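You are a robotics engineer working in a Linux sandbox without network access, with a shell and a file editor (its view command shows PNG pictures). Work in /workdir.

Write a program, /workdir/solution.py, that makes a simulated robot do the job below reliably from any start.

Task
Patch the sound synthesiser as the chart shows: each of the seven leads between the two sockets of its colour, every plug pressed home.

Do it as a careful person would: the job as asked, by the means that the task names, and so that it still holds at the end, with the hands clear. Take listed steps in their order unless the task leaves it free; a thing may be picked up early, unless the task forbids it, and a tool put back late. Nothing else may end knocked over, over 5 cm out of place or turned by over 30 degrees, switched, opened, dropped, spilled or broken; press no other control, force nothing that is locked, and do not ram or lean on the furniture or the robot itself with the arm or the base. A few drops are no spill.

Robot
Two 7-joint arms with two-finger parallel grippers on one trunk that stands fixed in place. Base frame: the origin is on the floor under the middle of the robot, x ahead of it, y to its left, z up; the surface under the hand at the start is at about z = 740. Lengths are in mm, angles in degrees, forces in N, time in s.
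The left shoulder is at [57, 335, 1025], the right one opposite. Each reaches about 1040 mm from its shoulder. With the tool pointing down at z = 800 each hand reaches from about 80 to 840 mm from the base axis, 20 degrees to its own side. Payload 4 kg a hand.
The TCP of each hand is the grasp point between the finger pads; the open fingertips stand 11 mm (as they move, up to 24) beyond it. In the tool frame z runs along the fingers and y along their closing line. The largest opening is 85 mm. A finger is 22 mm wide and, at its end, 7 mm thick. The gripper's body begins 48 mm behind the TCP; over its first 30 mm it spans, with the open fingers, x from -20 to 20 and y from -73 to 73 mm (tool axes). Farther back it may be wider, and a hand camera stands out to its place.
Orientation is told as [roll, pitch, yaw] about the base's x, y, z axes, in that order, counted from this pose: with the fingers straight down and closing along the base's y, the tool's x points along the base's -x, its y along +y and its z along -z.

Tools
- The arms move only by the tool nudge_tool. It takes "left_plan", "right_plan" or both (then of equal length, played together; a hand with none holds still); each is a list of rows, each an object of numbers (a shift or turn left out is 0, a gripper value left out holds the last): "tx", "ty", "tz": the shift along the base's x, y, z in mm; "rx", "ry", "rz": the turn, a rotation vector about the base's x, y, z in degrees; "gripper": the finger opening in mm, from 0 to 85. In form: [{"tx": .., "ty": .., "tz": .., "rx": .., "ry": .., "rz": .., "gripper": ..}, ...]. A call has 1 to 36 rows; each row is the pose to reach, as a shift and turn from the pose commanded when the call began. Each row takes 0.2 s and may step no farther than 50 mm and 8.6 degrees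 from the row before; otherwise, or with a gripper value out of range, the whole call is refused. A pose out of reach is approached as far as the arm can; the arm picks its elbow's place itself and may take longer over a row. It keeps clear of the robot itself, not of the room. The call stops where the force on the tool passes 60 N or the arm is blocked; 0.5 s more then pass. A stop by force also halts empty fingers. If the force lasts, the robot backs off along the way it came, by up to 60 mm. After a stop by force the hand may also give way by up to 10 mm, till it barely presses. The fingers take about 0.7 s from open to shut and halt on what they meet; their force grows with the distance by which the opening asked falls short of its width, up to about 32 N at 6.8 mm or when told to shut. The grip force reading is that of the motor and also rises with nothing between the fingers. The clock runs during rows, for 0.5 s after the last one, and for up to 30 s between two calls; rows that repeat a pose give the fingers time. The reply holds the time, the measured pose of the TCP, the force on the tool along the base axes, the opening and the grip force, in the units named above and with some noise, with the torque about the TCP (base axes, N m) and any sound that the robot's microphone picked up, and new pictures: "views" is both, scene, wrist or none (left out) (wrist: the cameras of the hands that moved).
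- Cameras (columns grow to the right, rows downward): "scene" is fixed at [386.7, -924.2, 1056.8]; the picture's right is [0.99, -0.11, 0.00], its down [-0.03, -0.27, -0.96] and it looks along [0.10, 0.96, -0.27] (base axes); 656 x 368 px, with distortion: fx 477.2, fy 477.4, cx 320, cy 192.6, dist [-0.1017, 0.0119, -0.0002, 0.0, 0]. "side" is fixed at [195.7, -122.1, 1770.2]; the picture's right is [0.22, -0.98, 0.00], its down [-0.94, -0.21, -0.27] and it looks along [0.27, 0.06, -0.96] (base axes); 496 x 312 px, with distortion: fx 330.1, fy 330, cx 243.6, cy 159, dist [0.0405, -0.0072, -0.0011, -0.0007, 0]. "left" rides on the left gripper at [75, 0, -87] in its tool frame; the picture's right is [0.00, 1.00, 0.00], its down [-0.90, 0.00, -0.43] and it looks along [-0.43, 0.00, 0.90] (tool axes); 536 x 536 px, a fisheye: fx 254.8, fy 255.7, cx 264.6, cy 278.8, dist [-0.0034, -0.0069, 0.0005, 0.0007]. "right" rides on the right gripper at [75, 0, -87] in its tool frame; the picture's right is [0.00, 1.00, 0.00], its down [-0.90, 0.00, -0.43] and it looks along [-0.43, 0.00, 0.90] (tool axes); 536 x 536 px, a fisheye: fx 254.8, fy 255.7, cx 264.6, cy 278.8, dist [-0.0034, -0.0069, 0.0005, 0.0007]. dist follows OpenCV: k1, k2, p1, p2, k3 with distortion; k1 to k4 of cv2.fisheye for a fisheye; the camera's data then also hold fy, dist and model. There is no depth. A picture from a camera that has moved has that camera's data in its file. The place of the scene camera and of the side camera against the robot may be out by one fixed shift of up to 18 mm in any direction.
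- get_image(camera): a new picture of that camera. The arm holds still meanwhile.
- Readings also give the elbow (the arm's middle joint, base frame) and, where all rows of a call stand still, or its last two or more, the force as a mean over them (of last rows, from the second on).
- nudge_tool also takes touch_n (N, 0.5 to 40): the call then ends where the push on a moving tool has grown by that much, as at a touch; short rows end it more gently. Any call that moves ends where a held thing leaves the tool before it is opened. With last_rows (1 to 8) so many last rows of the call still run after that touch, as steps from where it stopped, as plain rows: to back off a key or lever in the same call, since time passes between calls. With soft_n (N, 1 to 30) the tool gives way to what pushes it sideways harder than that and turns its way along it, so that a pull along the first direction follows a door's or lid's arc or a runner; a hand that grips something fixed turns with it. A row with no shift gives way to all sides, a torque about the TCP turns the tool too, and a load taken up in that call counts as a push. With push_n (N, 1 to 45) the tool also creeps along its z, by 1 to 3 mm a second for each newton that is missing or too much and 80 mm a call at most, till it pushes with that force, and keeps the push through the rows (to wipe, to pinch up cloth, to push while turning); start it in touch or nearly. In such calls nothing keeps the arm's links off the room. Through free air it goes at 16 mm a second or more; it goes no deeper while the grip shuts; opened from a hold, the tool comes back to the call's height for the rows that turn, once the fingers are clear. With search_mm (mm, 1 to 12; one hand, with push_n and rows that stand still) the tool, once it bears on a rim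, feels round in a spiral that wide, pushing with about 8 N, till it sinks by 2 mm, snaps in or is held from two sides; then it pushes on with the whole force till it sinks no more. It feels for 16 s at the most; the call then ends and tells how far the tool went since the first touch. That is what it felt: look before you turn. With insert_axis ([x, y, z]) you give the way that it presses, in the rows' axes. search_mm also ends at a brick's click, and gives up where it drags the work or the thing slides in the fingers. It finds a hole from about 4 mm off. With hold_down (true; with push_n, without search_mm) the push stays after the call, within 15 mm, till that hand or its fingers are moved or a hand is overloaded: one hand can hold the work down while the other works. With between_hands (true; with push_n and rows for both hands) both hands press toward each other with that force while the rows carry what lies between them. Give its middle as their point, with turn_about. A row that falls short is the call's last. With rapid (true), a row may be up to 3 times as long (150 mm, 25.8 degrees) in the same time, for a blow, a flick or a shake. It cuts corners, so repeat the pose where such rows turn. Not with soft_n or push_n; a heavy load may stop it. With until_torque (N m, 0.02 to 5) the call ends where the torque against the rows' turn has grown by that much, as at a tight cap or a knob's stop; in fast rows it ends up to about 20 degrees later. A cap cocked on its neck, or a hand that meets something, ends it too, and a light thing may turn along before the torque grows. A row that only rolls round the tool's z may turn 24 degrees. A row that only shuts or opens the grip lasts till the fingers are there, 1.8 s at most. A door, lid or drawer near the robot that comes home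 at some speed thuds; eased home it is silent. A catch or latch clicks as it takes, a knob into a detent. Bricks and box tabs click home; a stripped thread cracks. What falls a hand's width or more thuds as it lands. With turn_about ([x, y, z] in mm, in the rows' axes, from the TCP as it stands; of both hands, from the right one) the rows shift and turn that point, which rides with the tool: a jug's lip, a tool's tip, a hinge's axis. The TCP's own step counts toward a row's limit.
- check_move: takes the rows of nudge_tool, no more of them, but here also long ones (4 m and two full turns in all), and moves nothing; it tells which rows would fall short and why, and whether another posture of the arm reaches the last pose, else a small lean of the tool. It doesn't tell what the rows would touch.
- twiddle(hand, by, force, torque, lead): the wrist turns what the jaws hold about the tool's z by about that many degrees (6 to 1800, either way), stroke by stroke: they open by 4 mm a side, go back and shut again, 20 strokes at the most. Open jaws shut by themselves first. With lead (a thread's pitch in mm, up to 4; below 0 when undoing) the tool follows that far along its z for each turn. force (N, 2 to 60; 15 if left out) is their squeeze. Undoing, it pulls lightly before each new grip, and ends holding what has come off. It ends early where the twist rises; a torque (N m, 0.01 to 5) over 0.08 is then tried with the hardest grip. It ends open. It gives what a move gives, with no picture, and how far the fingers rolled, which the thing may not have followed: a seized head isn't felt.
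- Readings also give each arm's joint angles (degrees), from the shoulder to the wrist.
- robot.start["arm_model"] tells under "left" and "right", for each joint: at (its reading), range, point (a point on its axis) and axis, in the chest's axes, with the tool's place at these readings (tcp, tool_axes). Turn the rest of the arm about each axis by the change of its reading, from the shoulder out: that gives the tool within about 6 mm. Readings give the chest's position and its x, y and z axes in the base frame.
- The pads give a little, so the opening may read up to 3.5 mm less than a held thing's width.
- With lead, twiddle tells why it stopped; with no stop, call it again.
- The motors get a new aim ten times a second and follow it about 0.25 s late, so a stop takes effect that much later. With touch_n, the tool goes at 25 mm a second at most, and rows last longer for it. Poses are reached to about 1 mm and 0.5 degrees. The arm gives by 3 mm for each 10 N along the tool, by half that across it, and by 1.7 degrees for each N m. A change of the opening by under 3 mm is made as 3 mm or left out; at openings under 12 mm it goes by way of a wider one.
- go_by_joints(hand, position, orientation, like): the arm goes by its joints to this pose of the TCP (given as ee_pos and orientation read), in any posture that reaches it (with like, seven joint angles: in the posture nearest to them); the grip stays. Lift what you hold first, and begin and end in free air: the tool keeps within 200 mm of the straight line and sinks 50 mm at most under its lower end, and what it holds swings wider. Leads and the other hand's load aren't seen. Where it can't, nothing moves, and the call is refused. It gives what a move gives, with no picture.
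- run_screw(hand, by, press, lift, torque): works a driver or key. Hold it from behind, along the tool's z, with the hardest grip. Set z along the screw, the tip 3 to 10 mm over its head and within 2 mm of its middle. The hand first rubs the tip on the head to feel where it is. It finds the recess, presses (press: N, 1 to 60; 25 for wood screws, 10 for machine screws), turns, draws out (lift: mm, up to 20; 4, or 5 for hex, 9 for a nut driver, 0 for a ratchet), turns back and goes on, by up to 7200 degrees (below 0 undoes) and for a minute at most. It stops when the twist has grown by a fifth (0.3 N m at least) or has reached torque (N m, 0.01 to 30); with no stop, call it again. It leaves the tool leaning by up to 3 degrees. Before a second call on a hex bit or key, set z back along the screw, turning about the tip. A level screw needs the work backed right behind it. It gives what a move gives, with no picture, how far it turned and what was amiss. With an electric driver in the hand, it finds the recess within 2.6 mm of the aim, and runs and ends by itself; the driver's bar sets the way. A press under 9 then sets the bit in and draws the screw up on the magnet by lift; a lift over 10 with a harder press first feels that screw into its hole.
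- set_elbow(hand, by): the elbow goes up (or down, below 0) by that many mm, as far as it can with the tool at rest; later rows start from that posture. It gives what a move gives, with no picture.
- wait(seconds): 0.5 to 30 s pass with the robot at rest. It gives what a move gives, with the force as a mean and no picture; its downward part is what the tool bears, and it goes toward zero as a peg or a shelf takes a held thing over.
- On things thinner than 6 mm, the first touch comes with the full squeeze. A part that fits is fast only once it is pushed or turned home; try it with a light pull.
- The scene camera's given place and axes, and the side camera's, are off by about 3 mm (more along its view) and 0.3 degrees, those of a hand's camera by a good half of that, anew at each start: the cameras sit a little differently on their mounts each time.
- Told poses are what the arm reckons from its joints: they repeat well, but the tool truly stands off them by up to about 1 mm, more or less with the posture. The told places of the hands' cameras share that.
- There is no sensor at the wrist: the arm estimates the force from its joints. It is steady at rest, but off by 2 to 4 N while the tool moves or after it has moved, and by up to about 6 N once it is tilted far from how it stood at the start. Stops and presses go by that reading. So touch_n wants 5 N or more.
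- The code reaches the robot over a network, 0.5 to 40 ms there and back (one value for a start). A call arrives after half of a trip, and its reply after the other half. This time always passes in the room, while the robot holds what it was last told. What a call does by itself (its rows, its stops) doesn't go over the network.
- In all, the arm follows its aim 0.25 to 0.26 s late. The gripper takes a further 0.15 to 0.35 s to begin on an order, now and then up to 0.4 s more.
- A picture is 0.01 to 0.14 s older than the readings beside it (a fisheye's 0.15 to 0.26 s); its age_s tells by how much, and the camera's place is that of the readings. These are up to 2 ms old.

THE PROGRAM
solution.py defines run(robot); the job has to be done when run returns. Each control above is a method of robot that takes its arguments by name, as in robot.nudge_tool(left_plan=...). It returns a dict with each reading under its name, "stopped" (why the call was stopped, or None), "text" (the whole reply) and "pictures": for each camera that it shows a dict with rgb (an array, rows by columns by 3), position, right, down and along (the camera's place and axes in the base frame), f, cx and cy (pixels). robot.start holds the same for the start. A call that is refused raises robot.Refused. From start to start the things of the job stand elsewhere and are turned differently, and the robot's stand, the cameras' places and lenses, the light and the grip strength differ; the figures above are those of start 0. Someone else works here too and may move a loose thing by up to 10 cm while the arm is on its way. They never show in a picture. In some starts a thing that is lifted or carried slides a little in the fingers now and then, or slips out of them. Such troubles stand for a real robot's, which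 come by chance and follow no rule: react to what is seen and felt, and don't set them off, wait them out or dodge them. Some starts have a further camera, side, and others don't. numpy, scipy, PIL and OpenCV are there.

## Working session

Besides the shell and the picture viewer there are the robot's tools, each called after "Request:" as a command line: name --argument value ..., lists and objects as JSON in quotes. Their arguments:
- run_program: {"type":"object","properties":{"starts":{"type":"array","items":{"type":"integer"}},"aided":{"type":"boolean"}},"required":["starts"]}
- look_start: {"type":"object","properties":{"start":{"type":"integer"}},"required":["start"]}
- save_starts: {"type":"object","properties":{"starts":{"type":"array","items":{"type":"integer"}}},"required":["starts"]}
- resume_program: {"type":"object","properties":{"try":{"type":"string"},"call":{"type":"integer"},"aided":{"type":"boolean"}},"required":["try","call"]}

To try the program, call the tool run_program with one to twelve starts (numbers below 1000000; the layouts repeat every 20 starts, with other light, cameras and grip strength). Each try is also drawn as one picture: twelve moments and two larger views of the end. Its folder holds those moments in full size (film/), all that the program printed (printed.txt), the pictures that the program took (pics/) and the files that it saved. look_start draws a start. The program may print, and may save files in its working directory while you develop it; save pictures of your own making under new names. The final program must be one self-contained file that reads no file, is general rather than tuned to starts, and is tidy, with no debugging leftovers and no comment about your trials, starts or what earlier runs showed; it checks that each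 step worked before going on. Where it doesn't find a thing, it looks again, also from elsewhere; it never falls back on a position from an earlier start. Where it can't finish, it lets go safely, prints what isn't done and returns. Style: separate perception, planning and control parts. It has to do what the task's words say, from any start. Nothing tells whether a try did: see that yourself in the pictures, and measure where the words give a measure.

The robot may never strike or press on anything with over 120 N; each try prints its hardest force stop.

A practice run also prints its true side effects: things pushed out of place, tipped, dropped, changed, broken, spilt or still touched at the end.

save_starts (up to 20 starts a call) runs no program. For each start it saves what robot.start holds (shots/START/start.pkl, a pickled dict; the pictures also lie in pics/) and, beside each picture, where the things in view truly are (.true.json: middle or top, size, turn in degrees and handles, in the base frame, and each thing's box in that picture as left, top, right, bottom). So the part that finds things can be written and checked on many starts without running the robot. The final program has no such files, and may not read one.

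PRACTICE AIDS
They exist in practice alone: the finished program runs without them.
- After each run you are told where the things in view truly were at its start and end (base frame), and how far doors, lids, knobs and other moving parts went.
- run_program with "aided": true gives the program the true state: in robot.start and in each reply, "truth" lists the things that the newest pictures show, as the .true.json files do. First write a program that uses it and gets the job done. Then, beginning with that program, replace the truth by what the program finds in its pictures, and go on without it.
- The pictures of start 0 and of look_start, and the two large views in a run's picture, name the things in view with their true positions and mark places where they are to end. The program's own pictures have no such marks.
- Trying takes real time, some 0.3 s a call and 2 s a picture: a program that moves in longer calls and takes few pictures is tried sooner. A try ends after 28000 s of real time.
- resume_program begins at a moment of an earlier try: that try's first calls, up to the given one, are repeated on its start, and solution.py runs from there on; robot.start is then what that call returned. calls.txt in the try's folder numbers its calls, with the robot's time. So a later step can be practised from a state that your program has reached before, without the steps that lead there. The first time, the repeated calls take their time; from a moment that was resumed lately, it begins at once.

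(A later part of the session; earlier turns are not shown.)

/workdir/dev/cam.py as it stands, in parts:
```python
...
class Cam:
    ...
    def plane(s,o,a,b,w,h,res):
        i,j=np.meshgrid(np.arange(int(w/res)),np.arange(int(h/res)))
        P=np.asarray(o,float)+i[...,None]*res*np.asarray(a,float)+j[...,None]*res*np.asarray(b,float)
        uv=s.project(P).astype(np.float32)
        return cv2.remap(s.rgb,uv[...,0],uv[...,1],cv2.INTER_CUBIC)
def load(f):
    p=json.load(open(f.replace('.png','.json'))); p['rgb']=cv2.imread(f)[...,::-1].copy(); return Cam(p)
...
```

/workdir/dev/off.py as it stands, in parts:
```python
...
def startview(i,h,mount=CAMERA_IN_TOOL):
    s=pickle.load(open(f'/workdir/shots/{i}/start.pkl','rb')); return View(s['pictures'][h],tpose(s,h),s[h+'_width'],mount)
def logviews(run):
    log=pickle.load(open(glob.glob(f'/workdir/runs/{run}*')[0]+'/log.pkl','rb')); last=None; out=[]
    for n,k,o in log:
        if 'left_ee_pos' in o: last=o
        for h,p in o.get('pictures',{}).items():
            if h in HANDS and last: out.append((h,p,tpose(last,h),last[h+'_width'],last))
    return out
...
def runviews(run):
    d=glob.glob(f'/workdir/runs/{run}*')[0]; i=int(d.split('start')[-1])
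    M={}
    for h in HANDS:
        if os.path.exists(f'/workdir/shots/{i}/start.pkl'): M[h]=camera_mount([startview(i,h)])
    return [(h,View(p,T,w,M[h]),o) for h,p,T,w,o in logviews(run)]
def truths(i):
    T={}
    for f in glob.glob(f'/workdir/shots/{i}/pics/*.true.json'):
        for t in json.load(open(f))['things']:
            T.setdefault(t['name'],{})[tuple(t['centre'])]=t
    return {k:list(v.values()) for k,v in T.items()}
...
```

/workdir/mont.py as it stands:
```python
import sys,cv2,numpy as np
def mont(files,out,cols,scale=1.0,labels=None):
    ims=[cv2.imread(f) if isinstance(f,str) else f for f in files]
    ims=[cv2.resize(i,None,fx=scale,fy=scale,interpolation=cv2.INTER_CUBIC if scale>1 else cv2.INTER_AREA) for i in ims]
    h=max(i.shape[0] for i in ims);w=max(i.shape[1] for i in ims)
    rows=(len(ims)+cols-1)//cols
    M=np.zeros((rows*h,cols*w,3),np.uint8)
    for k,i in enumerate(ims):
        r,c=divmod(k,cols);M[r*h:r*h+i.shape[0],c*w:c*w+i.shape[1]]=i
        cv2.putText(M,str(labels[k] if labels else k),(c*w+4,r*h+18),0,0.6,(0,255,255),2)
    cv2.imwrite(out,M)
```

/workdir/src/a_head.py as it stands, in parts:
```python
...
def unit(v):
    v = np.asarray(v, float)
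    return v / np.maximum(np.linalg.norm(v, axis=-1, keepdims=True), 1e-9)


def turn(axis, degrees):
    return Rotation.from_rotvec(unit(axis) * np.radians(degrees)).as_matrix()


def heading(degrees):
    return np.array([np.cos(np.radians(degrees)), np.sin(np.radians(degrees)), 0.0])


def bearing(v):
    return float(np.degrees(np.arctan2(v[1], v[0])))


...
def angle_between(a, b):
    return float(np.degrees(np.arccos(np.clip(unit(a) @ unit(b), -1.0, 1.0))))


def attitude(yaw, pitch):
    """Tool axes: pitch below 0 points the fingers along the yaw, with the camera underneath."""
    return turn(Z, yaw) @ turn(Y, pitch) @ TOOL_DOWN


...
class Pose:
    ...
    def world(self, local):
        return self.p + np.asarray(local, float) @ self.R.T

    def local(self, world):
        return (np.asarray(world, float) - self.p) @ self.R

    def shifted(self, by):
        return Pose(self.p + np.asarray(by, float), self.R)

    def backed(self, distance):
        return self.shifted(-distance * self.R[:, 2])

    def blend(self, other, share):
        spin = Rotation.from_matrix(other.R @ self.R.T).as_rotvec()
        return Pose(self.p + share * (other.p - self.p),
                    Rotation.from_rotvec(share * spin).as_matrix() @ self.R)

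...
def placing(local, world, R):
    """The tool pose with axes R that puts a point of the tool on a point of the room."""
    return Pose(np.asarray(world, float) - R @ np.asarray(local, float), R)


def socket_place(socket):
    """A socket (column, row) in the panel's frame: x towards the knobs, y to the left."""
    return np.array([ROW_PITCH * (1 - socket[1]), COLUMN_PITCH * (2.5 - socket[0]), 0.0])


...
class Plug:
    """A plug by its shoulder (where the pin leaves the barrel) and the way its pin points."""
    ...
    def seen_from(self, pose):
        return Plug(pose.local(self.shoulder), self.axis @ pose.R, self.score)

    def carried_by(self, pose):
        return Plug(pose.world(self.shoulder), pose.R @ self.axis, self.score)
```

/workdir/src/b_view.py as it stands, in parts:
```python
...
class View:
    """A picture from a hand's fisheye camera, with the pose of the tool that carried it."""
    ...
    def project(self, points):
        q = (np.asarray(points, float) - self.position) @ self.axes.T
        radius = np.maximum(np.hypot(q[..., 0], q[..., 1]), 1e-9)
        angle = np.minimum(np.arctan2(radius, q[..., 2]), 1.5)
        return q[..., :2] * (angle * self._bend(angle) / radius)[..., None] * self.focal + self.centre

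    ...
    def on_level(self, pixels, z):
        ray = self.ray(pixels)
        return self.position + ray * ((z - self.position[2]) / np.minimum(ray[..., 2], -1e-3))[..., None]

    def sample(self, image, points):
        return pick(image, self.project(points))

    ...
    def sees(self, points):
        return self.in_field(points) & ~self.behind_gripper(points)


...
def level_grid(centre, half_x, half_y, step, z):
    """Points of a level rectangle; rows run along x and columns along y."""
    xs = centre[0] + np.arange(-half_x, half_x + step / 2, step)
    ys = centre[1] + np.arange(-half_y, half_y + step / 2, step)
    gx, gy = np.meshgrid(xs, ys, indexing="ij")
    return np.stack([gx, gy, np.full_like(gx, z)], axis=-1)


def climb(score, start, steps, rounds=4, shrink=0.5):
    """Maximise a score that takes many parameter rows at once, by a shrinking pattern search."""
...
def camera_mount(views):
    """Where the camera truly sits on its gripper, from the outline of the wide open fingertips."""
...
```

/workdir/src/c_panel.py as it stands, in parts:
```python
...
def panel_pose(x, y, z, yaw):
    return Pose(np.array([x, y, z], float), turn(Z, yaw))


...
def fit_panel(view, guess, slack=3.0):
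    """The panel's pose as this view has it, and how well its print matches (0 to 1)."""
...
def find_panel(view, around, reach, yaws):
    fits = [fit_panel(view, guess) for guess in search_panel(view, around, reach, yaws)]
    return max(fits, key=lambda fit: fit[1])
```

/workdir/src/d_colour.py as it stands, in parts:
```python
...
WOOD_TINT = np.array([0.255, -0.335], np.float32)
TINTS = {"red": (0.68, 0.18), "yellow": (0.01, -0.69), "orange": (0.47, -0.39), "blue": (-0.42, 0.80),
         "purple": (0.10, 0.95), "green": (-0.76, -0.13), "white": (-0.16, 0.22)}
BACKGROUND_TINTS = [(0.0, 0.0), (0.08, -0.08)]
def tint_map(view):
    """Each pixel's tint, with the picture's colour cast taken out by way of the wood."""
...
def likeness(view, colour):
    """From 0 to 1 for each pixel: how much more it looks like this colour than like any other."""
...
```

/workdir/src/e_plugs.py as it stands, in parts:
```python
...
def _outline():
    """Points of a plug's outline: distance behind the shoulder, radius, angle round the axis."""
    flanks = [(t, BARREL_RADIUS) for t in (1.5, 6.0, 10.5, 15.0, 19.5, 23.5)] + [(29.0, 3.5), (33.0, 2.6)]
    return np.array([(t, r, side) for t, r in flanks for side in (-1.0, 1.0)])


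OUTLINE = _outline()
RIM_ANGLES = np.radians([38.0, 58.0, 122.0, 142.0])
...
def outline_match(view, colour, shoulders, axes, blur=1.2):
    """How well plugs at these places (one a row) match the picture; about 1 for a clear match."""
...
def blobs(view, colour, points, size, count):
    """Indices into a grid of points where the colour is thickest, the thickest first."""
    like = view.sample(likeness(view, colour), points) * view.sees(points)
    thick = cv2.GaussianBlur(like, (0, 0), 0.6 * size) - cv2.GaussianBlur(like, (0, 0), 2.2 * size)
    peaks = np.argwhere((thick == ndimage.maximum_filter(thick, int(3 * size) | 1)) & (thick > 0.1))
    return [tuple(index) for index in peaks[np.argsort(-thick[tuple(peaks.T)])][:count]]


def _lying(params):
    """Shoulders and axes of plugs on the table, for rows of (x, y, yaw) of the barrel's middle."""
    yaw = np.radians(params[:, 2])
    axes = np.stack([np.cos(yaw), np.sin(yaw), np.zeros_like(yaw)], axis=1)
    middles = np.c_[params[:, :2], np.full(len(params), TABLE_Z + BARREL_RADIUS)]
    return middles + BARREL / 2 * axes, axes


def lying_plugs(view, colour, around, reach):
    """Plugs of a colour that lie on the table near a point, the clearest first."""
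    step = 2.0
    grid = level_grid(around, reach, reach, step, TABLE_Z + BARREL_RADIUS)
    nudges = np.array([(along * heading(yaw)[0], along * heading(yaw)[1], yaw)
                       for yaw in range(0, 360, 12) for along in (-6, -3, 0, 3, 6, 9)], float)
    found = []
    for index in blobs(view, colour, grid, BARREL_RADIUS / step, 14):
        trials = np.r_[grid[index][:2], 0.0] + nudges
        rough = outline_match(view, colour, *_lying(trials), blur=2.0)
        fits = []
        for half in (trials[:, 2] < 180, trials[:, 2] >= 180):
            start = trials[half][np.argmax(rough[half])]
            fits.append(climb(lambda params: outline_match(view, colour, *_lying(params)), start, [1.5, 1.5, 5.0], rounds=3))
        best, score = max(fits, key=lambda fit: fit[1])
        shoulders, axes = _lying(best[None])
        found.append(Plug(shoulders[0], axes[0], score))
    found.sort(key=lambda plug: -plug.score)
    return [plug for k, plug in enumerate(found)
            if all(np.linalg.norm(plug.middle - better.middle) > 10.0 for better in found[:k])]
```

```bash
cd /workdir; python3 - <<'E'
s=open('src/d_colour.py').read()
s=s.replace('''{"red": (0.68, 0.18), "yellow": (0.01, -0.69), "orange": (0.47, -0.39), "blue": (-0.42, 0.80),
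         "purple": (0.10, 0.95), "green": (-0.76, -0.13), "white": (-0.16, 0.22)}''','''{"red": (0.70, 0.18), "yellow": (0.01, -0.72), "orange": (0.45, -0.36), "blue": (-0.47, 0.82),
         "purple": (0.14, 0.88), "green": (-0.76, -0.12), "white": (-0.18, 0.26)}''')
s+='''

def woodenness(view, points):
    """The share of these points that show bare wood."""
    return float((np.linalg.norm(view.sample(tint_map(view), points), axis=-1) < 0.17).mean())


# ======================================================================================
# Perception: the chart
# ======================================================================================

CHART_HALF_WIDTH, CHART_LENGTH, CHART_LEAN = 215.0, 300.0, 27.0
CHART_DOTS = np.array([[63.6 * (column - 2.5), 201.0 - 40.0 * row, 0.0] for column, row in SOCKETS])


def chart_pose(x, y, z, yaw, lean):
    """The chart's frame: from the middle of its lower edge, x to the right and y up its face."""
    up = np.sin(np.radians(lean)) * heading(yaw) + np.cos(np.radians(lean)) * Z
    right = heading(yaw - 90.0)
    return Pose(np.array([x, y, z], float), np.c_[right, up, np.cross(right, up)])


def find_chart(view, panel):
    """The pose of the chart behind the panel, from the grid of dots in its diagram."""
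    paper = np.log(cv2.medianBlur(view.rgb.astype(np.uint8), 21) + np.float32(6.0))
    spots = cv2.erode(np.tanh(np.linalg.norm(view.log - paper, axis=2) / 0.6), np.ones((4, 4), np.uint8))
    spots = cv2.GaussianBlur(spots, (0, 0), 1.6) - cv2.GaussianBlur(spots, (0, 0), 6.0)

    def score(params):
        return np.array([view.sample(spots, chart_pose(*row).world(CHART_DOTS)).mean() for row in params])

    feet = panel.world(level_grid((200.0, 0.0), 140.0, 240.0, 4.0, -PANEL_HEIGHT)).reshape(-1, 3)
    starts = []
    for yaw in bearing(panel.R[:, 0]) + np.arange(-45.0, 46.0, 3.0):
        dots = chart_pose(0.0, 0.0, 0.0, yaw, CHART_LEAN).world(CHART_DOTS)
        values = view.sample(spots, feet[:, None] + dots).mean(axis=1)
        starts.append((values.max(), np.r_[feet[np.argmax(values)], yaw, CHART_LEAN]))
    starts.sort(key=lambda start: -start[0])
    fits = [climb(score, start, [2.0, 2.0, 1.0, 1.0, 0.3], rounds=2) for _, start in starts[:3]]
    return chart_pose(*max(fits, key=lambda fit: fit[1])[0])


def read_chart(view, chart):
    """The two sockets that the chart gives each colour, or None if it doesn't read clearly."""
    dots = chart.world(CHART_DOTS)
    if not view.sees(dots).all():
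        return None
    ring = np.array([heading(degrees) for degrees in range(0, 360, 30)])
    inside = chart.world(CHART_DOTS[:, None] + 3.0 * ring)
    tints = np.median(view.sample(tint_map(view), inside), axis=1)
    lighter = np.median(view.sample(view.light, inside), axis=1) \\
        - np.median(view.sample(view.light, chart.world(CHART_DOTS[:, None] + 15.0 * ring)), axis=1)
    names = [name for name in TINTS for _ in range(2)]
    costs = np.linalg.norm(tints[:, None] - np.array([TINTS[name] for name in names]), axis=2)
    costs[:, [name == "white" for name in names]] += 3.0 * np.maximum(0.05 - lighter, 0.0)[:, None]
    rows, columns = optimize.linear_sum_assignment(costs)
    if any(costs[row, column] > min(0.55, costs[row].min() + 0.05) for row, column in zip(rows, columns)):
        return None
    return {name: [SOCKETS[row] for row, column in zip(rows, columns) if names[column] == name] for name in TINTS}
'''
open('src/d_colour.py','w').write(s)
s=open('src/e_plugs.py').read()
s=s.replace('''def lying_plugs(view, colour, around, reach):
    """Plugs of a colour that lie on the table near a point, the clearest first."""''','''def lying_plugs(view, colour, around, reach):
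    """Plugs of a colour that lie on the table near a point, the clearest first."""''')
s=s.replace('''        shoulders, axes = _lying(best[None])
        found.append(Plug(shoulders[0], axes[0], score))
''','''        shoulders, axes = _lying(best[None])
        plug = Plug(shoulders[0], axes[0], score)
        sideways = 12.0 * np.cross(Z, plug.axis)
        flanks = np.array([plug.at(behind) for behind in np.linspace(-10.0, 36.0, 12)])
        if score > LYING_MATCH and woodenness(view, np.array([flanks + sideways, flanks - sideways])) > 0.3:
            found.append(plug)
''')
s=s.replace('''OUTLINE = _outline()''','''LYING_MATCH, HANGING_MATCH, HELD_MATCH, SEATED_MATCH = 0.77, 0.6, 0.45, 0.55
OUTLINE = _outline()''')
s+='''

def clutter_beside(view, colour, plug):
    """How much of other leads lies where the fingers would come down on a lying plug."""
    sideways = np.cross(Z, plug.axis)
    points = np.array([plug.at(behind) + offset * sideways - 3.0 * Z
                       for behind in np.arange(0.0, 27.0, 2.0) for offset in np.arange(-18.0, 18.1, 2.0)])
    others = np.max([view.sample(likeness(view, name), points) for name in TINTS if name != colour], axis=0)
    return float((others > 0.5).mean())


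def _hanging(params):
    """Shoulders and axes of hanging plugs, for rows of the barrel's middle and two leans."""
    axes = unit(np.c_[np.tan(np.radians(params[:, 3:5])), -np.ones(len(params))])
    return params[:, :3] + BARREL / 2 * axes, axes


def _fit_hanging(views, colour, start):
    def score(params, blur):
        match = np.mean([outline_match(view, colour, *_hanging(params), blur) for view in views], axis=0)
        return match - 0.00006 * (params[:, 3:] ** 2).sum(axis=1)

    best, _ = climb(lambda params: score(params, 2.2), start, [3.0, 3.0, 3.0, 6.0, 6.0], rounds=2)
    best, value = climb(lambda params: score(params, 1.2), best, [1.0, 1.0, 1.0, 2.5, 2.5], rounds=3)
    shoulders, axes = _hanging(best[None])
    return Plug(shoulders[0], axes[0], value)


def hanging_plug(views, colour, around, reach):
    """The plug that hangs near a point, as all these views have it; None if there is none."""
    view, step = views[-1], 2.0
    sight = unit(around - view.position)
    across = unit(np.cross(sight, Z))
    flat = level_grid((0.0, 0.0), reach, reach, step, 0.0)
    screen = around + flat[..., :1] * across + flat[..., 1:2] * np.cross(across, sight)
    offsets = np.array([(depth, rise, lean) for depth in np.arange(-reach, reach + 1, 4.0)
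                        for rise in (-9, -6, -3, 0, 3, 6) for lean in (-16, -8, 0, 8, 16)], float)
    starts = []
    for index in blobs(view, colour, screen, BARREL_RADIUS / step, 12):
        middles = screen[index] + offsets[:, :1] * unit(screen[index] - view.position) + offsets[:, 1:2] * Z
        trials = np.c_[middles, offsets[:, 2:] * across[:2]]
        values = np.mean([outline_match(v, colour, *_hanging(trials), 2.0) for v in views], axis=0)
        values -= 0.08 * (np.linalg.norm(middles - around, axis=1) / reach) ** 2
        starts.append((values.max(), trials[np.argmax(values)]))
    starts.sort(key=lambda start: -start[0])
    fits = [_fit_hanging(views, colour, start) for _, start in starts[:3]]
    best = max(fits, key=lambda plug: plug.score, default=None)
    return best if best and best.score > HANGING_MATCH else None


def held_plug(own, colour, guess, other=None):
    """A plug's place in the tool's frame, from the hand's own camera and, if given, the other's.

    The pads keep the plug in the tool's middle plane. The own camera lies in that plane and
    can't tell depth, so without the other view the guess is kept along the line of sight.
    """
    tool = own.tool
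    sight = unit((guess.middle - tool.local(own.position)) * [1.0, 0.0, 1.0])
    crosswise = np.cross(Y, sight)
    firmness = np.array([0.0002, 0.0003, 0.0001, 0.01, 0.006] if other else [0.0004, 0.02, 0.0012, 0.01, 1.0])

    def plugs(params):
        slant = np.radians(grip_slant(guess) + params[:, 2])
        axes = np.stack([np.sin(slant), np.zeros_like(slant), np.cos(slant)], axis=1)
        middles = guess.middle * [1.0, 0.0, 1.0] + params[:, :1] * crosswise + params[:, 1:2] * sight + params[:, 3:4] * Y
        return middles + BARREL / 2 * axes, axes

    def score(params, blur):
        shoulders, axes = plugs(params)
        shoulders, axes = tool.world(shoulders), axes @ tool.R.T
        match = outline_match(own, colour, shoulders, axes, blur)
        if other:
            match = match + outline_match(other, colour, shoulders + params[:, 4:] * Z, axes, blur)
        return match - (params ** 2) @ firmness

    spans = (range(-12, 13, 2), range(-8, 9, 2), range(-24, 25, 4)) if other else (range(-12, 13), [0], range(-12, 13, 4))
    trials = np.array(list(itertools.product(*spans, [0], [0])), float)
    start = trials[np.argmax(score(trials, 1.8))]
    best, _ = climb(lambda params: score(params, 1.2), start, [0.8, 1.0, 2.0, 0.4, 0.8], rounds=4)
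    shoulders, axes = plugs(best[None])
    return Plug(shoulders[0], axes[0], float(outline_match(own, colour, tool.world(shoulders), axes @ tool.R.T)[0]))


def grip_slant(plug):
    """The angle from the tool's z to a held plug's pin, towards the camera."""
    return float(np.degrees(np.arctan2(plug.axis[0], plug.axis[2])))


def standing_plug(view, colour, panel, socket):
    """How far a plug's shoulder stands above its socket, and how well such a plug matches."""
    rows = np.array(list(itertools.product(np.arange(-1.0, 13.0, 0.5), (-3, 0, 3), (-3, 0, 3))), float)
    axes = unit(np.c_[np.tan(np.radians(rows[:, 1:])), -np.ones(len(rows))])
    shoulders = panel.world(socket_place(socket)) - rows[:, :1] * axes
    values = outline_match(view, colour, shoulders, axes)
    return float(rows[np.argmax(values), 0]), float(values.max())
'''
open('src/e_plugs.py','w').write(s)
E
cat > t.py <<'E'
exec(open('dev/off.py').read())
for r in (1,2,4,5,7,8):
    V=runviews(f'007_start{r}'); v=V[4][1]; P,q=find_panel(v,(520,-50),200,np.arange(-20,21,2.5)); t0=time.time()
    C=find_chart(v,P); print(r,q,C.p,bearing(C.R[:,0])+90,round(time.time()-t0,1),v.sees(C.world(CHART_DOTS)).sum(),read_chart(v,C))
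    print('   ',[ (s,np.round(t,2)) for s,t in zip(SOCKETS,v.sample(tint_map(v),C.world(CHART_DOTS)))][:3])
V=runviews('004_start0')
def tr(o): return [(x['centre'],x['tilt']) for x in o.get('truth',[]) if x['name']=='blue plug']
for idx in ([1],[2],[1,2],[0,1],[0,2],[3]):
    t0=time.time(); p=hanging_plug([V[k][1] for k in idx],'blue',np.array([510,-70,830.]),90); print(idx,p and (p.at(10),p.axis,round(p.score,2)),tr(V[idx[-1]][2]),round(time.time()-t0,1))
g=Plug(np.array([5.8,0,33]),np.array([.574,0,.819]))
for own,oth in ((5,6),(6,5),(5,None),(6,None)):
    t0=time.time(); p=held_plug(V[own][1],'blue',g,oth and V[oth][1]); w=p.carried_by(V[own][1].tool); print(own,oth,p.shoulder,round(grip_slant(p),1),round(p.score,2),w.at(10),tr(V[own][2]),round(time.time()-t0,1))
V=runviews('008_start0'); P0=panel_pose(560.4,-68.9,784.1,-0.9)
for h,v,o in V:
    P,q=fit_panel(v,P0); print(h,P.p,q,[np.round(standing_plug(v,'blue',P,s),2) for s in ((0,1),(3,1),(2,1))],tr(o))
E
python3 t.py
```

```text
1 0.9745454545454545 [ 641.22 -143.66  745.87] 13.130560000000003 0.9 14 None
    [((0, 0), array([0.95, 0.26], dtype=float32)), ((0, 1), array([-0.65,  0.94], dtype=float32)), ((1, 0), array([0.92, 0.22], dtype=float32))]
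2 0.9745454545454545 [764.04 -41.18 742.34] 3.492159999999984 0.5 14 None
    [((0, 0), array([0.93, 0.22], dtype=float32)), ((0, 1), array([-0.65,  0.91], dtype=float32)), ((1, 0), array([0.93, 0.25], dtype=float32))]
4 0.9672727272727273 [642.18  29.02 739.89] -0.14240000000000919 0.7 14 None
    [((0, 0), array([-0.16,  0.25], dtype=float32)), ((0, 1), array([-0.66,  0.93], dtype=float32)), ((1, 0), array([0.97, 0.22], dtype=float32))]
5 0.9745454545454545 [ 684.83 -116.31  742.25] 10.830560000000006 0.6 14 None
    [((0, 0), array([-0.16,  0.3 ], dtype=float32)), ((0, 1), array([-0.15,  0.29], dtype=float32)), ((1, 0), array([0.93, 0.26], dtype=float32))]
7 0.9781818181818182 [722.97 -78.78 743.73] 8.396 0.7 9 None
    [((0, 0), array([0.95, 0.23], dtype=float32)), ((0, 1), array([-0.64,  0.92], dtype=float32)), ((1, 0), array([0.92, 0.21], dtype=float32))]
8 0.9818181818181818 [ 722.54 -113.35  743.61] 12.205439999999982 0.6 11 None
    [((0, 0), array([0.97, 0.24], dtype=float32)), ((0, 1), array([-0.64,  0.9 ], dtype=float32)), ((1, 0), array([0.92, 0.21], dtype=float32))]
[1] (array([534.91, -89.15, 797.38]), array([ 0.04,  0.17, -0.98]), 1.06) [([455.0, -72.0, 1061.0], 1), ([525.0, -78.0, 809.0], 8)] 0.1
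[2] (array([530.47, -83.81, 806.32]), array([ 0.09,  0.11, -0.99]), 1.06) [([455.0, -72.0, 1062.0], 1), ([525.0, -78.0, 809.0], 8)] 0.1
[1, 2] (array([525.17, -78.91, 809.35]), array([ 0.12,  0.05, -0.99]), 0.93) [([455.0, -72.0, 1062.0], 1), ([525.0, -78.0, 809.0], 8)] 0.2
[0, 1] (array([524.83, -78.96, 808.71]), array([ 0.1 ,  0.09, -0.99]), 0.98) [([455.0, -72.0, 1061.0], 1), ([525.0, -78.0, 809.0], 8)] 0.2
[0, 2] (array([525.57, -78.82, 810.62]), array([ 0.09,  0.1 , -0.99]), 0.98) [([455.0, -72.0, 1062.0], 1), ([525.0, -78.0, 809.0], 8)] 0.2
[3] (array([530.04, -82.58, 805.27]), array([ 0.14,  0.07, -0.99]), 1.02) [([455.0, -72.0, 1061.0], 1), ([525.0, -78.0, 809.0], 8)] 0.1
5 6 [ 6.97 -0.1  33.53] 37.3 0.75 [480.3   60.7  907.88] [([483.0, -59.0, 912.0], 1), ([480.0, 60.0, 908.0], 2)] 0.1
6 5 [ 1.43 -0.2  33.89] 37.3 0.88 [484.54 -58.39 911.77] [([483.0, -59.0, 912.0], 1), ([480.0, 60.0, 908.0], 2)] 0.0
5 None [ 6.09  0.05 33.7 ] 34.3 0.76 [480.62  60.62 908.25] [([483.0, -59.0, 912.0], 1), ([480.0, 60.0, 908.0], 2)] 0.0
6 None [ 2.28 -0.3  31.79] 31.8 0.85 [482.4  -60.29 912.99] [([483.0, -59.0, 912.0], 1), ([480.0, 60.0, 908.0], 2)] 0.0
left [561.01 -66.84 784.7 ] 0.9733333333333334 [array([5.5 , 0.84]), array([-0.5 ,  0.18]), array([-0.5 ,  0.16])] [([545.0, -110.0, 882.0], 1), ([564.0, 67.0, 800.0], 2)]
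left [561.08 -66.77 784.95] 0.9556962025316456 [array([5.5 , 0.88]), array([-0.5 ,  0.18]), array([0.  , 0.17])] [([546.0, -110.0, 882.0], 1), ([563.0, 67.0, 800.0], 1)]
left [560.69 -66.88 784.63] 0.9581151832460733 [array([4.5 , 0.94]), array([4.5 , 0.17]), array([-1. ,  0.2])] [([546.0, -110.0, 882.0], 1), ([563.0, 67.0, 800.0], 1)]
right [561.12 -68.02 785.14] 0.984313725490196 [array([5.  , 0.96]), array([12.  ,  0.58]), array([4.5 , 0.23])] [([561.0, -96.0, 814.0], 1), ([563.0, 67.0, 800.0], 1)]
right [560.93 -67.9  782.29] 0.9787234042553191 [array([4.5 , 0.96]), array([10.  ,  0.83]), array([-0.5 ,  0.25])] [([561.0, -95.0, 802.0], 1), ([563.0, 67.0, 800.0], 1)]
right [561.1  -67.44 784.19] 0.9775280898876404 [array([5.  , 0.94]), array([4.5 , 0.91]), array([4.5 , 0.25])] [([561.0, -94.0, 800.0], 0), ([563.0, 67.0, 800.0], 1)]
right [561.14 -67.9  784.75] 0.9672727272727273 [array([5.  , 0.91]), array([4. , 0.9]), array([5. , 0.2])] [([561.0, -94.0, 800.0], 0), ([563.0, 67.0, 800.0], 1)]
left [560.26 -67.7  784.72] 0.9380530973451328 [array([4.5 , 0.95]), array([6.  , 0.98]), array([5.  , 0.15])] [([561.0, -94.0, 800.0], 0), ([563.0, 67.0, 800.0], 1)]
```

```bash
cd /workdir; cat > src/f_plan.py <<'E'


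# ======================================================================================
# Planning
# ======================================================================================

GRIP_SLANT = 35.0
UPRIGHT_GRIP = Plug(np.array([9.35, 0.0, 32.5]),
                    np.array([np.sin(np.radians(GRIP_SLANT)), 0.0, np.cos(np.radians(GRIP_SLANT))]))
WIDE, HANDOVER_OPENING, SOCKET_OPENING, TABLE_OPENING = 85.0, 44.0, 26.0, 21.0
SAFE_Z, HANG_Z, CARRY_Z = 900.0, 880.0, 900.0


def _gripper_cloud():
    """Points on the outside of the nearly shut gripper and its wrist, in the tool's frame."""
    boxes = [((-11, 11), (14, 21), (24, 8, -6)), ((-14, 14), (20, 41), (-20,)), ((-20, 0, 20), (30, 64), (-48, -78)),
             ((65, 95), (0, 24), (-80, -118)), ((-55,), (0, 35), (-85, -125))]
    points = [(x, side * y, z) for xs, ys, zs in boxes for x in xs for y in ys for z in zs for side in (-1, 1)]
    points += [52.0 * heading(degrees) + z * Z for degrees in range(0, 360, 45) for z in (-130, -190, -250, -310)]
    return np.unique(np.array(points, float), axis=0)


GRIPPER_CLOUD = _gripper_cloud()


def box_distance(frame, low, high, points):
    """Distance from each point to a box in a frame; below 0 inside it."""
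    local = frame.local(points)
    outside = np.maximum(np.asarray(low) - local, local - np.asarray(high))
    return np.linalg.norm(np.maximum(outside, 0.0), axis=-1) + np.minimum(outside.max(axis=-1), 0.0)


@dataclass
class Room:
    """What is known of the things on the table."""
    panel: Pose = None
    chart: Pose = None
    lying: dict = field(default_factory=dict)
    seated: dict = field(default_factory=dict)

    @property
    def table_z(self):
        return self.panel.p[2] - PANEL_HEIGHT

    def socket(self, socket):
        return self.panel.world(socket_place(socket))

    def clearance(self, pose, ignore=None):
        """How far a gripper at this pose stays from the case, the chart and the seated plugs."""
        points = pose.world(GRIPPER_CLOUD)
        gaps = [box_distance(self.panel, (CASE_FRONT, -CASE_HALF_WIDTH, -PANEL_HEIGHT),
                             (CASE_BACK, CASE_HALF_WIDTH, 2.0), points).min()]
        if self.chart:
            gaps.append(box_distance(self.chart, (-CHART_HALF_WIDTH, 0.0, -150.0),
                                     (CHART_HALF_WIDTH, CHART_LENGTH, 4.0), points).min())
        for socket in self.seated.keys() - {ignore}:
            place = socket_place(socket)
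            gaps.append(box_distance(self.panel, place - (5, 5, 0), place + (5, 5, 55), points).min())
        return float(min(gaps))


class Reach:
    """Where an arm can put its wrist."""

    def __init__(self, model, chest):
        joints = np.array(model["point"], float)
        self.shoulder = joints[1] + chest
        self.farthest = np.linalg.norm(joints[3] - joints[1]) + np.linalg.norm(joints[5] - joints[3]) - 14.0
        self.nearest = 275.0
        self.wrist = -np.linalg.norm(joints[5] - np.array(model["tcp"], float)) * Z

    def excess(self, pose):
        distance = np.linalg.norm(pose.world(self.wrist) - self.shoulder)
        return max(distance - self.farthest, self.nearest - distance)

    def leaned(self, pose, most=40.0):
        """The pose, leaned about the fingertips just enough to come within reach."""
        pivot = pose.world(FINGER_TIP * Z)
        axis = np.cross(Z, self.shoulder - pivot)
        for degrees in sorted(np.arange(-most, most + 1.0, 2.0), key=abs):
            leaning = placing(FINGER_TIP * Z, pivot, turn(axis, degrees) @ pose.R)
            if self.excess(leaning) <= 0.0:
                return leaning
        return pose


def tool_yaw(hand, R):
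    """The tool's yaw, within the turn that the hand's last joint can follow."""
    return SIDE[hand] * ((SIDE[hand] * (bearing(R[:, 1]) - 90.0) + 110.0) % 360.0 - 110.0)


def between(hand, start, end, share):
    """A pose on the way between two, yawing the way round that the wrist allows."""
    first, last = tool_yaw(hand, start.R), tool_yaw(hand, end.R)
    level = Pose(start.p, turn(Z, -first) @ start.R).blend(Pose(end.p, turn(Z, -last) @ end.R), share)
    return Pose(level.p, turn(Z, first + share * (last - first)) @ level.R)


def patch_order(patch):
    """The colours in an order that fills each column from the back, away from the hand."""
    left, order = dict(patch), []

    def hindered(colour):
        return sum(column == other_column and row > other_row for column, row in left[colour]
                   for other, sockets in left.items() if other != colour for other_column, other_row in sockets)

    while left:
        order.append(min(left, key=hindered))
        del left[order[-1]]
    return order


def park_pose(hand):
    return Pose(np.array([390.0, SIDE[hand] * 290.0, 1020.0]), attitude(0.0, -20.0))


def survey_poses(room, hand):
    """Poses from which the hand's camera looks down on its half of the table."""
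    side, middle = SIDE[hand], room.panel.p
    places = [(-10.0, 290.0, 200.0), (-80.0, 110.0, 190.0), (110.0, 330.0, 230.0), (-90.0, 400.0, 220.0)]
    return [Pose(middle + (x, side * y, z), TOOL_DOWN) for x, y, z in places]


def chart_view(room, hand, attempt):
    side = SIDE[hand]
    return Pose(room.panel.world((-40.0 - 20.0 * attempt, side * 50.0 * attempt, 290.0 + 10.0 * attempt)),
                attitude(bearing(room.panel.R[:, 0]) - side * 8.0 * attempt, -40.0))


@dataclass
class Pick:
    hand: str
    plug: Plug
    pose: Pose
    merit: float


def table_grasps(room, reach, hand, plug):
    """Grasps from above on a lying plug's barrel, with their merits."""
    side = SIDE[hand]
    for half_turn in (0.0, 180.0):
        yaw = (side * bearing(plug.axis) + half_turn + 35.0) % 360.0 - 35.0
        if yaw > 215.0:
            continue
        pose = placing((FINGER_TIP - 4.0) * Z, plug.at(14.0), attitude(side * yaw, 0.0))
        pose = reach.leaned(pose, most=20.0)
        tips = pose.world([(x, y, FINGER_TIP) for x in (-11.0, 11.0) for y in (-12.0, 12.0)])
        pose = pose.shifted((room.table_z + 1.0 - tips[:, 2].min()) * Z)
        room_to_spare = min(room.clearance(pose.backed(back)) for back in (0.0, 40.0, 80.0))
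        if reach.excess(pose) <= 2.0 and room_to_spare > 2.0:
            yield pose, min(room_to_spare, 20.0) - 0.6 * angle_between(pose.R[:, 2], -Z) - 0.02 * abs(yaw - 60.0)


def choose_pick(room, reaches, plugs, penalties, hands=HANDS):
    picks = [Pick(hand, plug, pose, merit - penalty - 0.1 * max(0.0, -SIDE[hand] * plug.middle[1] + 40.0))
             for plug, penalty in zip(plugs, penalties) for hand in hands
             for pose, merit in table_grasps(room, reaches[hand], hand, plug)]
    return max(picks, key=lambda choice: choice.merit, default=None)


def look_down_pose(room, reach, hand, grasp):
    """A pose that has the camera over a grasp's plug and its neighbours."""
    for ahead in (45.0, 20.0, 0.0, -30.0):
        pose = reach.leaned(grasp.backed(130.0).shifted(ahead * heading(tool_yaw(hand, grasp.R))))
        if room.clearance(pose) > 25.0:
            break
    return pose


def upright(grip, shoulder, yaw):
    """The tool pose that has a held plug's shoulder at a place, with its pin straight down."""
    return placing(grip.shoulder, shoulder, attitude(yaw, -float(np.clip(grip_slant(grip), 15.0, 50.0))))


def fit_to_insert(grip):
    """Whether a plug held like this can go home before the pads meet the panel, and is held firmly."""
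    corner = np.array([FINGER_HALF_WIDTH, 0.0, FINGER_TIP])
    barrel = np.array([grip.at(behind) for behind in np.arange(0.5, BARREL, 1.0)])
    in_pads = ((np.abs(barrel[:, 0]) < FINGER_HALF_WIDTH) & (barrel[:, 2] < FINGER_TIP)).sum()
    return 22.0 < grip_slant(grip) < 44.0 and (grip.shoulder - corner) @ grip.axis > 2.0 and in_pads >= 8


def hang_spot(room, receiver):
    """Where a free plug should hang for a hand, so that bare table lies behind it in the pictures."""
    return np.array([np.clip(room.panel.p[0] - 90.0, 400.0, 480.0),
                     np.clip(room.panel.p[1] - SIDE[receiver] * 170.0, -290.0, 290.0), HANG_Z])


def hang_pose(holder, grip, spot):
    """The holder's pose that lets the lead's free plug hang at a spot."""
    yaw = -SIDE[holder] * 20.0
    R = attitude(yaw, -8.0 if abs(grip_slant(grip)) < 60.0 else -25.0)
    cord = -R @ grip.axis
    rising = (1.0 + cord[2]) / 2
    hanging = 70.0 * rising ** 0.7 * unit(cord * [1.0, 1.0, 0.0]) - (CORD_LENGTH - 48.0 * rising ** 1.3) * Z
    return placing(grip.at(BARREL + RELIEF), spot + (BARREL + RELIEF) * Z - hanging, R)


def side_look(receiver, shoulder, attempt=0):
    """A pose for the first look at a hanging plug, well off the way the hand will come."""
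    yaw = -SIDE[receiver] * (72.0 - 14.0 * attempt)
    return upright(UPRIGHT_GRIP, shoulder - (110.0 + 30.0 * attempt) * heading(yaw) + 50.0 * Z, yaw)


def air_grasp(receiver, plug):
    """The tool pose that takes a hanging plug in the upright grip."""
    yaw = -SIDE[receiver] * 25.0
    lean = np.clip(np.degrees(np.arctan2(plug.axis @ heading(yaw), -plug.axis[2])), -14.0, 14.0)
    R = attitude(yaw, -GRIP_SLANT - lean)
    return placing(UPRIGHT_GRIP.middle, plug.middle, R)


def gauging_poses(grips, hand, middle):
    """Poses of both hands in which the other's camera sees this hand's plug from the side."""
    return {each: upright(grips[each] or UPRIGHT_GRIP,
                          middle + (0.0, SIDE[each] * 52.0, 0.0 if each == hand else 28.0), -SIDE[each] * 50.0)
            for each in HANDS}


def socket_yaw(room, hand, grip, socket):
    """The yaw from which the hand best keeps off the plugs around a socket."""
    def merit(swing):
        pose = upright(grip, room.socket(socket), bearing(room.panel.R[:, 0]) - SIDE[hand] * swing)
        return min(room.clearance(pose.shifted(20.0 * Z), socket), 12.0) - 0.1 * abs(swing - 18.0)

    return bearing(room.panel.R[:, 0]) - SIDE[hand] * max((18.0, 8.0, 28.0, 0.0, 38.0, -15.0, -28.0), key=merit)


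def waiting_pose(room, hand, grip, socket):
    """Where a hand holds its plug while the other puts the lead's other plug into this socket."""
    place = room.socket(socket) + (-30.0, SIDE[hand] * 130.0, 0.0)
    return upright(grip, np.r_[place[:2], CARRY_Z - 10.0], -SIDE[hand] * 30.0)


def inspection_pose(room, hand):
    yaw = bearing(room.panel.R[:, 0]) - SIDE[hand] * 20.0
    return Pose(room.panel.world((-60.0, SIDE[hand] * 105.0, 150.0)), attitude(yaw, -22.0))


def _way_round(room, reach, hand, start, end):
    """Two poses to pass through between two others, over the seated plugs and clear of the chart."""
    def lifted(pose):
        return pose if pose.p[2] >= SAFE_Z else reach.leaned(pose.shifted((SAFE_Z - pose.p[2]) * Z))

    if np.linalg.norm((end.p - start.p)[:2]) < 15.0:
        return start, start
    wanted = min(15.0, room.clearance(lifted(start)) - 2.0, room.clearance(lifted(end)) - 2.0)
    stops = [lifted(start), lifted(end)]
    for back in (0.0, 60.0, 120.0, 180.0):
        corner = between(hand, *stops, 0.5)
        corner = Pose(np.array([corner.p[0] - back, corner.p[1], corner.p[2]]), corner.R)
        way = [between(hand, a, b, share) for a, b in ((stops[0], corner), (corner, stops[1])) for share in (0.2, 0.4, 0.6, 0.8, 1.0)]
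        if min(room.clearance(pose) for pose in way) >= wanted:
            break
    return stops[0], corner, stops[1]


def hand_gap(left, right):
    return float(np.linalg.norm(left.world(GRIPPER_CLOUD)[:, None] - right.world(GRIPPER_CLOUD), axis=2).min())


def route(room, reaches, starts, ends):
    """Legs that take the hands to their ends, clear of the room and of each other."""
    ways = {hand: _way_round(room, reaches[hand], hand, starts[hand], ends[hand]) if hand in ends else (starts[hand],) * 3
            for hand in HANDS}
    legs = [{hand: ways[hand][k] for hand in HANDS} for k in range(3)]
    wanted = min(60.0, hand_gap(**legs[0]) - 2.0, hand_gap(**legs[2]) - 2.0)
    passing = [{hand: between(hand, a[hand], b[hand], share) for hand in HANDS}
               for a, b in (legs[:2], legs[1:]) for share in (0.25, 0.5, 0.75, 1.0)]
    if min(hand_gap(**poses) for poses in passing) < wanted:
        spread = max(0.0, 215.0 - (legs[1]["left"].p[1] - legs[1]["right"].p[1])) / len(ends)
        legs[1] = {hand: pose.shifted(SIDE[hand] * spread * Y) for hand, pose in legs[1].items()}
    return [{hand: leg[hand] for hand in ends} for leg in legs] + [ends]
E
python3 - <<'E'
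s=open('/workdir/src/f_plan.py').read()
s=s.replace('''    """Two poses to pass through between two others''','''    """Three poses to pass through between two others''').replace("return start, start\n","return start, between(hand, start, end, 0.5), end\n")
open('/workdir/src/f_plan.py','w').write(s)
E
cat > src/g_control.py <<'E'


# ======================================================================================
# Control
# ======================================================================================

ROW_MM, ROW_DEGREES, MOST_ROWS = 46.0, 8.0, 34
ARM_GIVE = 0.45


class Setback(Exception):
    """A step didn't work; the job takes stock and goes on from there."""


class Arms:
    """Both arms with their grippers and cameras."""

    def __init__(self, robot):
        self.robot, self.state = robot, robot.start
        self.mounts = dict.fromkeys(HANDS, CAMERA_IN_TOOL)

    def pose(self, hand):
        turned = Rotation.from_euler("xyz", self.state[hand + "_orientation"], degrees=True).as_matrix()
        return Pose(np.array(self.state[hand + "_ee_pos"], float), turned @ TOOL_DOWN)

    def poses(self):
        return {hand: self.pose(hand) for hand in HANDS}

    def width(self, hand):
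        return float(self.state[hand + "_width"])

    def lift_force(self, hand):
        return float(self.state[hand + "_contact_force"][2])

    def view(self, hand, picture):
        return View(picture, self.pose(hand), self.width(hand), self.mounts[hand])

    def look(self, hand):
        return self.view(hand, self.robot.get_image(camera=hand)["pictures"][hand])

    def wait(self, seconds):
        self.state = self.robot.wait(seconds=seconds)

    def _nudge(self, plans, **options):
        try:
            self.state = self.robot.nudge_tool(**{hand + "_plan": rows for hand, rows in plans.items()}, **options)
        except self.robot.Refused as refusal:
            raise Setback(f"a move was refused: {refusal}") from refusal
        return self.state

    def _rows(self, hand, poses, opening):
        start, rows = self.pose(hand), []
        for pose in poses:
            spin = Rotation.from_matrix(pose.R @ start.R.T).as_rotvec(degrees=True)
            rows.append(dict(zip(("tx", "ty", "tz", "rx", "ry", "rz"), map(float, np.r_[pose.p - start.p, spin]))))
            if opening is not None:
                rows[-1]["gripper"] = opening
        return rows

    def _steps(self, legs, step):
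        """The poses of the moving hands, row by row."""
        now = {hand: self.pose(hand) for hand in HANDS if any(hand in leg for leg in legs)}
        steps = []
        for leg in legs:
            goal, size = {**now, **leg}, 0.0
            for hand in now:
                way = [between(hand, now[hand], goal[hand], share) for share in np.linspace(0.0, 1.0, 5)]
                distance, angle = np.max([a.gap(b) for a, b in zip(way, way[1:])], axis=0)
                size = max(size, 4 * distance / step, 4 * angle / ROW_DEGREES)
            count = int(np.ceil(size - 1e-6))
            steps += [{hand: between(hand, now[hand], goal[hand], (k + 1) / count) for hand in now} for k in range(count)]
            now = goal
        return steps or [now]

    def move(self, legs, openings=None, step=ROW_MM, rest=0, touch=None):
        """Take the hands through the legs' poses. Gives whether a touch ended the move."""
        steps = self._steps(legs, step)
        steps += steps[-1:] * rest
        options = {} if touch is None else {"touch_n": touch}
        while steps:
            starts = self.poses()
            batch = list(itertools.takewhile(lambda poses: all(starts[hand].gap(pose)[1] < 165.0 for hand, pose in poses.items()),
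                                             steps[:MOST_ROWS]))
            steps = steps[len(batch):]
            reply = self._nudge({hand: self._rows(hand, [poses[hand] for poses in batch], (openings or {}).get(hand))
                                 for hand in batch[0]}, **options)
            if reply["stopped"] and touch is not None:
                return True
            if reply["stopped"]:
                raise Setback(reply["stopped"])
            for hand, pose in batch[-1].items():
                distance, angle = self.pose(hand).gap(pose)
                if touch is None and (distance > 20.0 or angle > 5.0):
                    raise Setback(f"the {hand} hand fell short by {distance:.0f} mm and {angle:.0f} degrees")
        return False

    def settle(self, hand, pose, tolerance=0.5):
        """Bring a hand to a nearby pose as closely as the arm allows."""
        for _ in range(3):
            self.move([{hand: pose}], step=12.0)
            if np.linalg.norm((self.pose(hand).p - pose.p)[:2]) < tolerance:
                break

    def grip(self, hand, opening):
        self._nudge({hand: [{"gripper": opening}]})
        return self.width(hand)

    def press(self, hand, force, search=None):
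        """Push straight down, then take the load off again. Gives the pose reached and whether it snapped."""
        options = {"search_mm": search} if search else {}
        reply = self._nudge({hand: [{}] * (3 if search else 10)}, push_n=force, insert_axis=[0.0, 0.0, -1.0], **options)
        reached, snapped = self.pose(hand), "snap" in str(reply.get("heard"))
        if self.lift_force(hand) > 6.0:
            self._nudge({hand: [{"tz": ARM_GIVE * self.lift_force(hand)}]})
        return reached, snapped
E
cat > src/h_job.py <<'E'


# ======================================================================================
# The job
# ======================================================================================

HOME_HEIGHT = 2.5
ENTERED, STANDING = 2.5, 6.5


class Job:
    """Takes stock of hands and sockets, and does the next thing that a lead needs."""

    def __init__(self, robot):
        self.arms, self.room = Arms(robot), Room()
        chest = np.array(robot.start["chest position"], float)
        self.reaches = {hand: Reach(robot.start["arm_model"][hand], chest) for hand in HANDS}
        self.grips = dict.fromkeys(HANDS)
        self.gauged, self.makeshift = set(), set()
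        self.patch = {}

    def go(self, ends, then=(), **options):
        self.arms.move(route(self.room, self.reaches, self.arms.poses(), ends) + list(then), **options)

    # ---- Looking round ----

    def find_synthesiser(self):
        arms = self.arms
        pictures = {hand: arms.robot.start["pictures"][hand] for hand in HANDS}
        for hand in HANDS:
            arms.mounts[hand] = camera_mount([arms.view(hand, pictures[hand])])
        views = [arms.view(hand, pictures[hand]) for hand in HANDS]
        for x in (480.0, 600.0, 400.0, None):
            panel, quality = max((find_panel(view, (520.0, -50.0), 220.0, np.arange(-40.0, 41.0, 2.5)) for view in views),
                                 key=lambda fit: fit[1])
            if quality > 0.6:
                self.room.panel = panel
                return
            if x is not None:
                arms.move([{hand: Pose(np.array([x, SIDE[hand] * 150.0, 1040.0]), TOOL_DOWN) for hand in HANDS}], rest=1)
                views = [arms.look(hand) for hand in HANDS]
        raise Setback("the synthesiser wasn't found")

    def panel_in(self, view):
        """The panel as a view has it; the room follows if the synthesiser has been moved."""
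        known = self.room.panel
        panel, quality = fit_panel(view, known)
        if quality < 0.6:
            panel, quality = find_panel(view, known.p, 120.0, bearing(known.R[:, 0]) + np.arange(-20.0, 21.0, 2.5))
        if quality < 0.6:
            raise Setback("the panel isn't to be seen")
        if known.gap(panel)[0] > 4.0 or known.gap(panel)[1] > 1.5:
            self.room.panel = panel_pose(panel.p[0], panel.p[1], known.p[2], bearing(panel.R[:, 0]))
        return panel

    def study_chart(self):
        for attempt in range(5):
            hand = HANDS[attempt % 2]
            self.go({hand: chart_view(self.room, hand, attempt), OTHER[hand]: park_pose(OTHER[hand])}, rest=1)
            view = self.arms.look(hand)
            chart = find_chart(view, self.room.panel)
            patch = read_chart(view, chart)
            if patch:
                self.room.chart, self.patch = chart, patch
                return
        raise Setback("the chart couldn't be read")

    def survey(self, colours):
        """Look over the table, from more places if need be, till these leads are found."""
        room = self.room
        room.lying.update({colour: [] for colour in colours})
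        for poses in zip(*[survey_poses(room, hand) for hand in HANDS]):
            self.go({hand: self.reaches[hand].leaned(pose) for hand, pose in zip(HANDS, poses)},
                    openings=dict.fromkeys(HANDS, WIDE), rest=1)
            for view in map(self.arms.look, HANDS):
                for colour in colours:
                    found = lying_plugs(view, colour, view.position, 320.0)[:2]
                    if sum(plug.score for plug in found) > sum(plug.score for plug in room.lying[colour]):
                        room.lying[colour] = found
            if all(room.lying[colour] for colour in colours):
                return

    # ---- Taking plugs ----

    def close_on(self, hand, plug):
        """Shut the fingers on a plug, or open them again and report that it isn't there."""
        opening = self.arms.width(hand)
        width = self.arms.grip(hand, 0.0)
        if not 9.5 < width < 12.8:
            self.arms.grip(hand, opening)
            self.arms.move([{hand: self.arms.pose(hand).backed(60.0)}])
            raise Setback(f"the {hand} fingers shut to {width:.1f} mm, not on a plug")
        held = plug.seen_from(self.arms.pose(hand))
        self.grips[hand] = Plug(held.shoulder * [1.0, 0.0, 1.0], unit(held.axis * [1.0, 0.0, 1.0]))

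    def forget_grip(self, hand):
        self.grips[hand] = None
        self.gauged.discard(hand)
        self.makeshift.discard(hand)

    def let_go(self, hand, opening, back):
        self.arms.grip(hand, opening)
        self.forget_grip(hand)
        self.arms.move([{hand: self.arms.pose(hand).backed(back)}], step=25.0, rest=1)

    def pick_up(self, colour):
        """Take one of a lying lead's plugs from above and lift the lead off the table."""
        arms, room = self.arms, self.room
        if not room.lying.get(colour):
            self.survey([colour])
        plugs = room.lying.pop(colour)
        choice = choose_pick(room, self.reaches, plugs, [0.0] * len(plugs))
        if not choice:
            raise Setback("no plug of the lead lies within reach")
        hand, reach = choice.hand, self.reaches[choice.hand]
        self.go({hand: look_down_pose(room, reach, hand, choice.pose), OTHER[hand]: park_pose(OTHER[hand])},
                openings={hand: WIDE}, rest=1)
        view = arms.look(hand)
        plugs = lying_plugs(view, colour, choice.plug.middle, 170.0)[:2]
        choice = choose_pick(room, self.reaches, plugs, [200.0 * clutter_beside(view, colour, plug) for plug in plugs], [hand])
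        if not choice:
            raise Setback("the lead isn't where it was")
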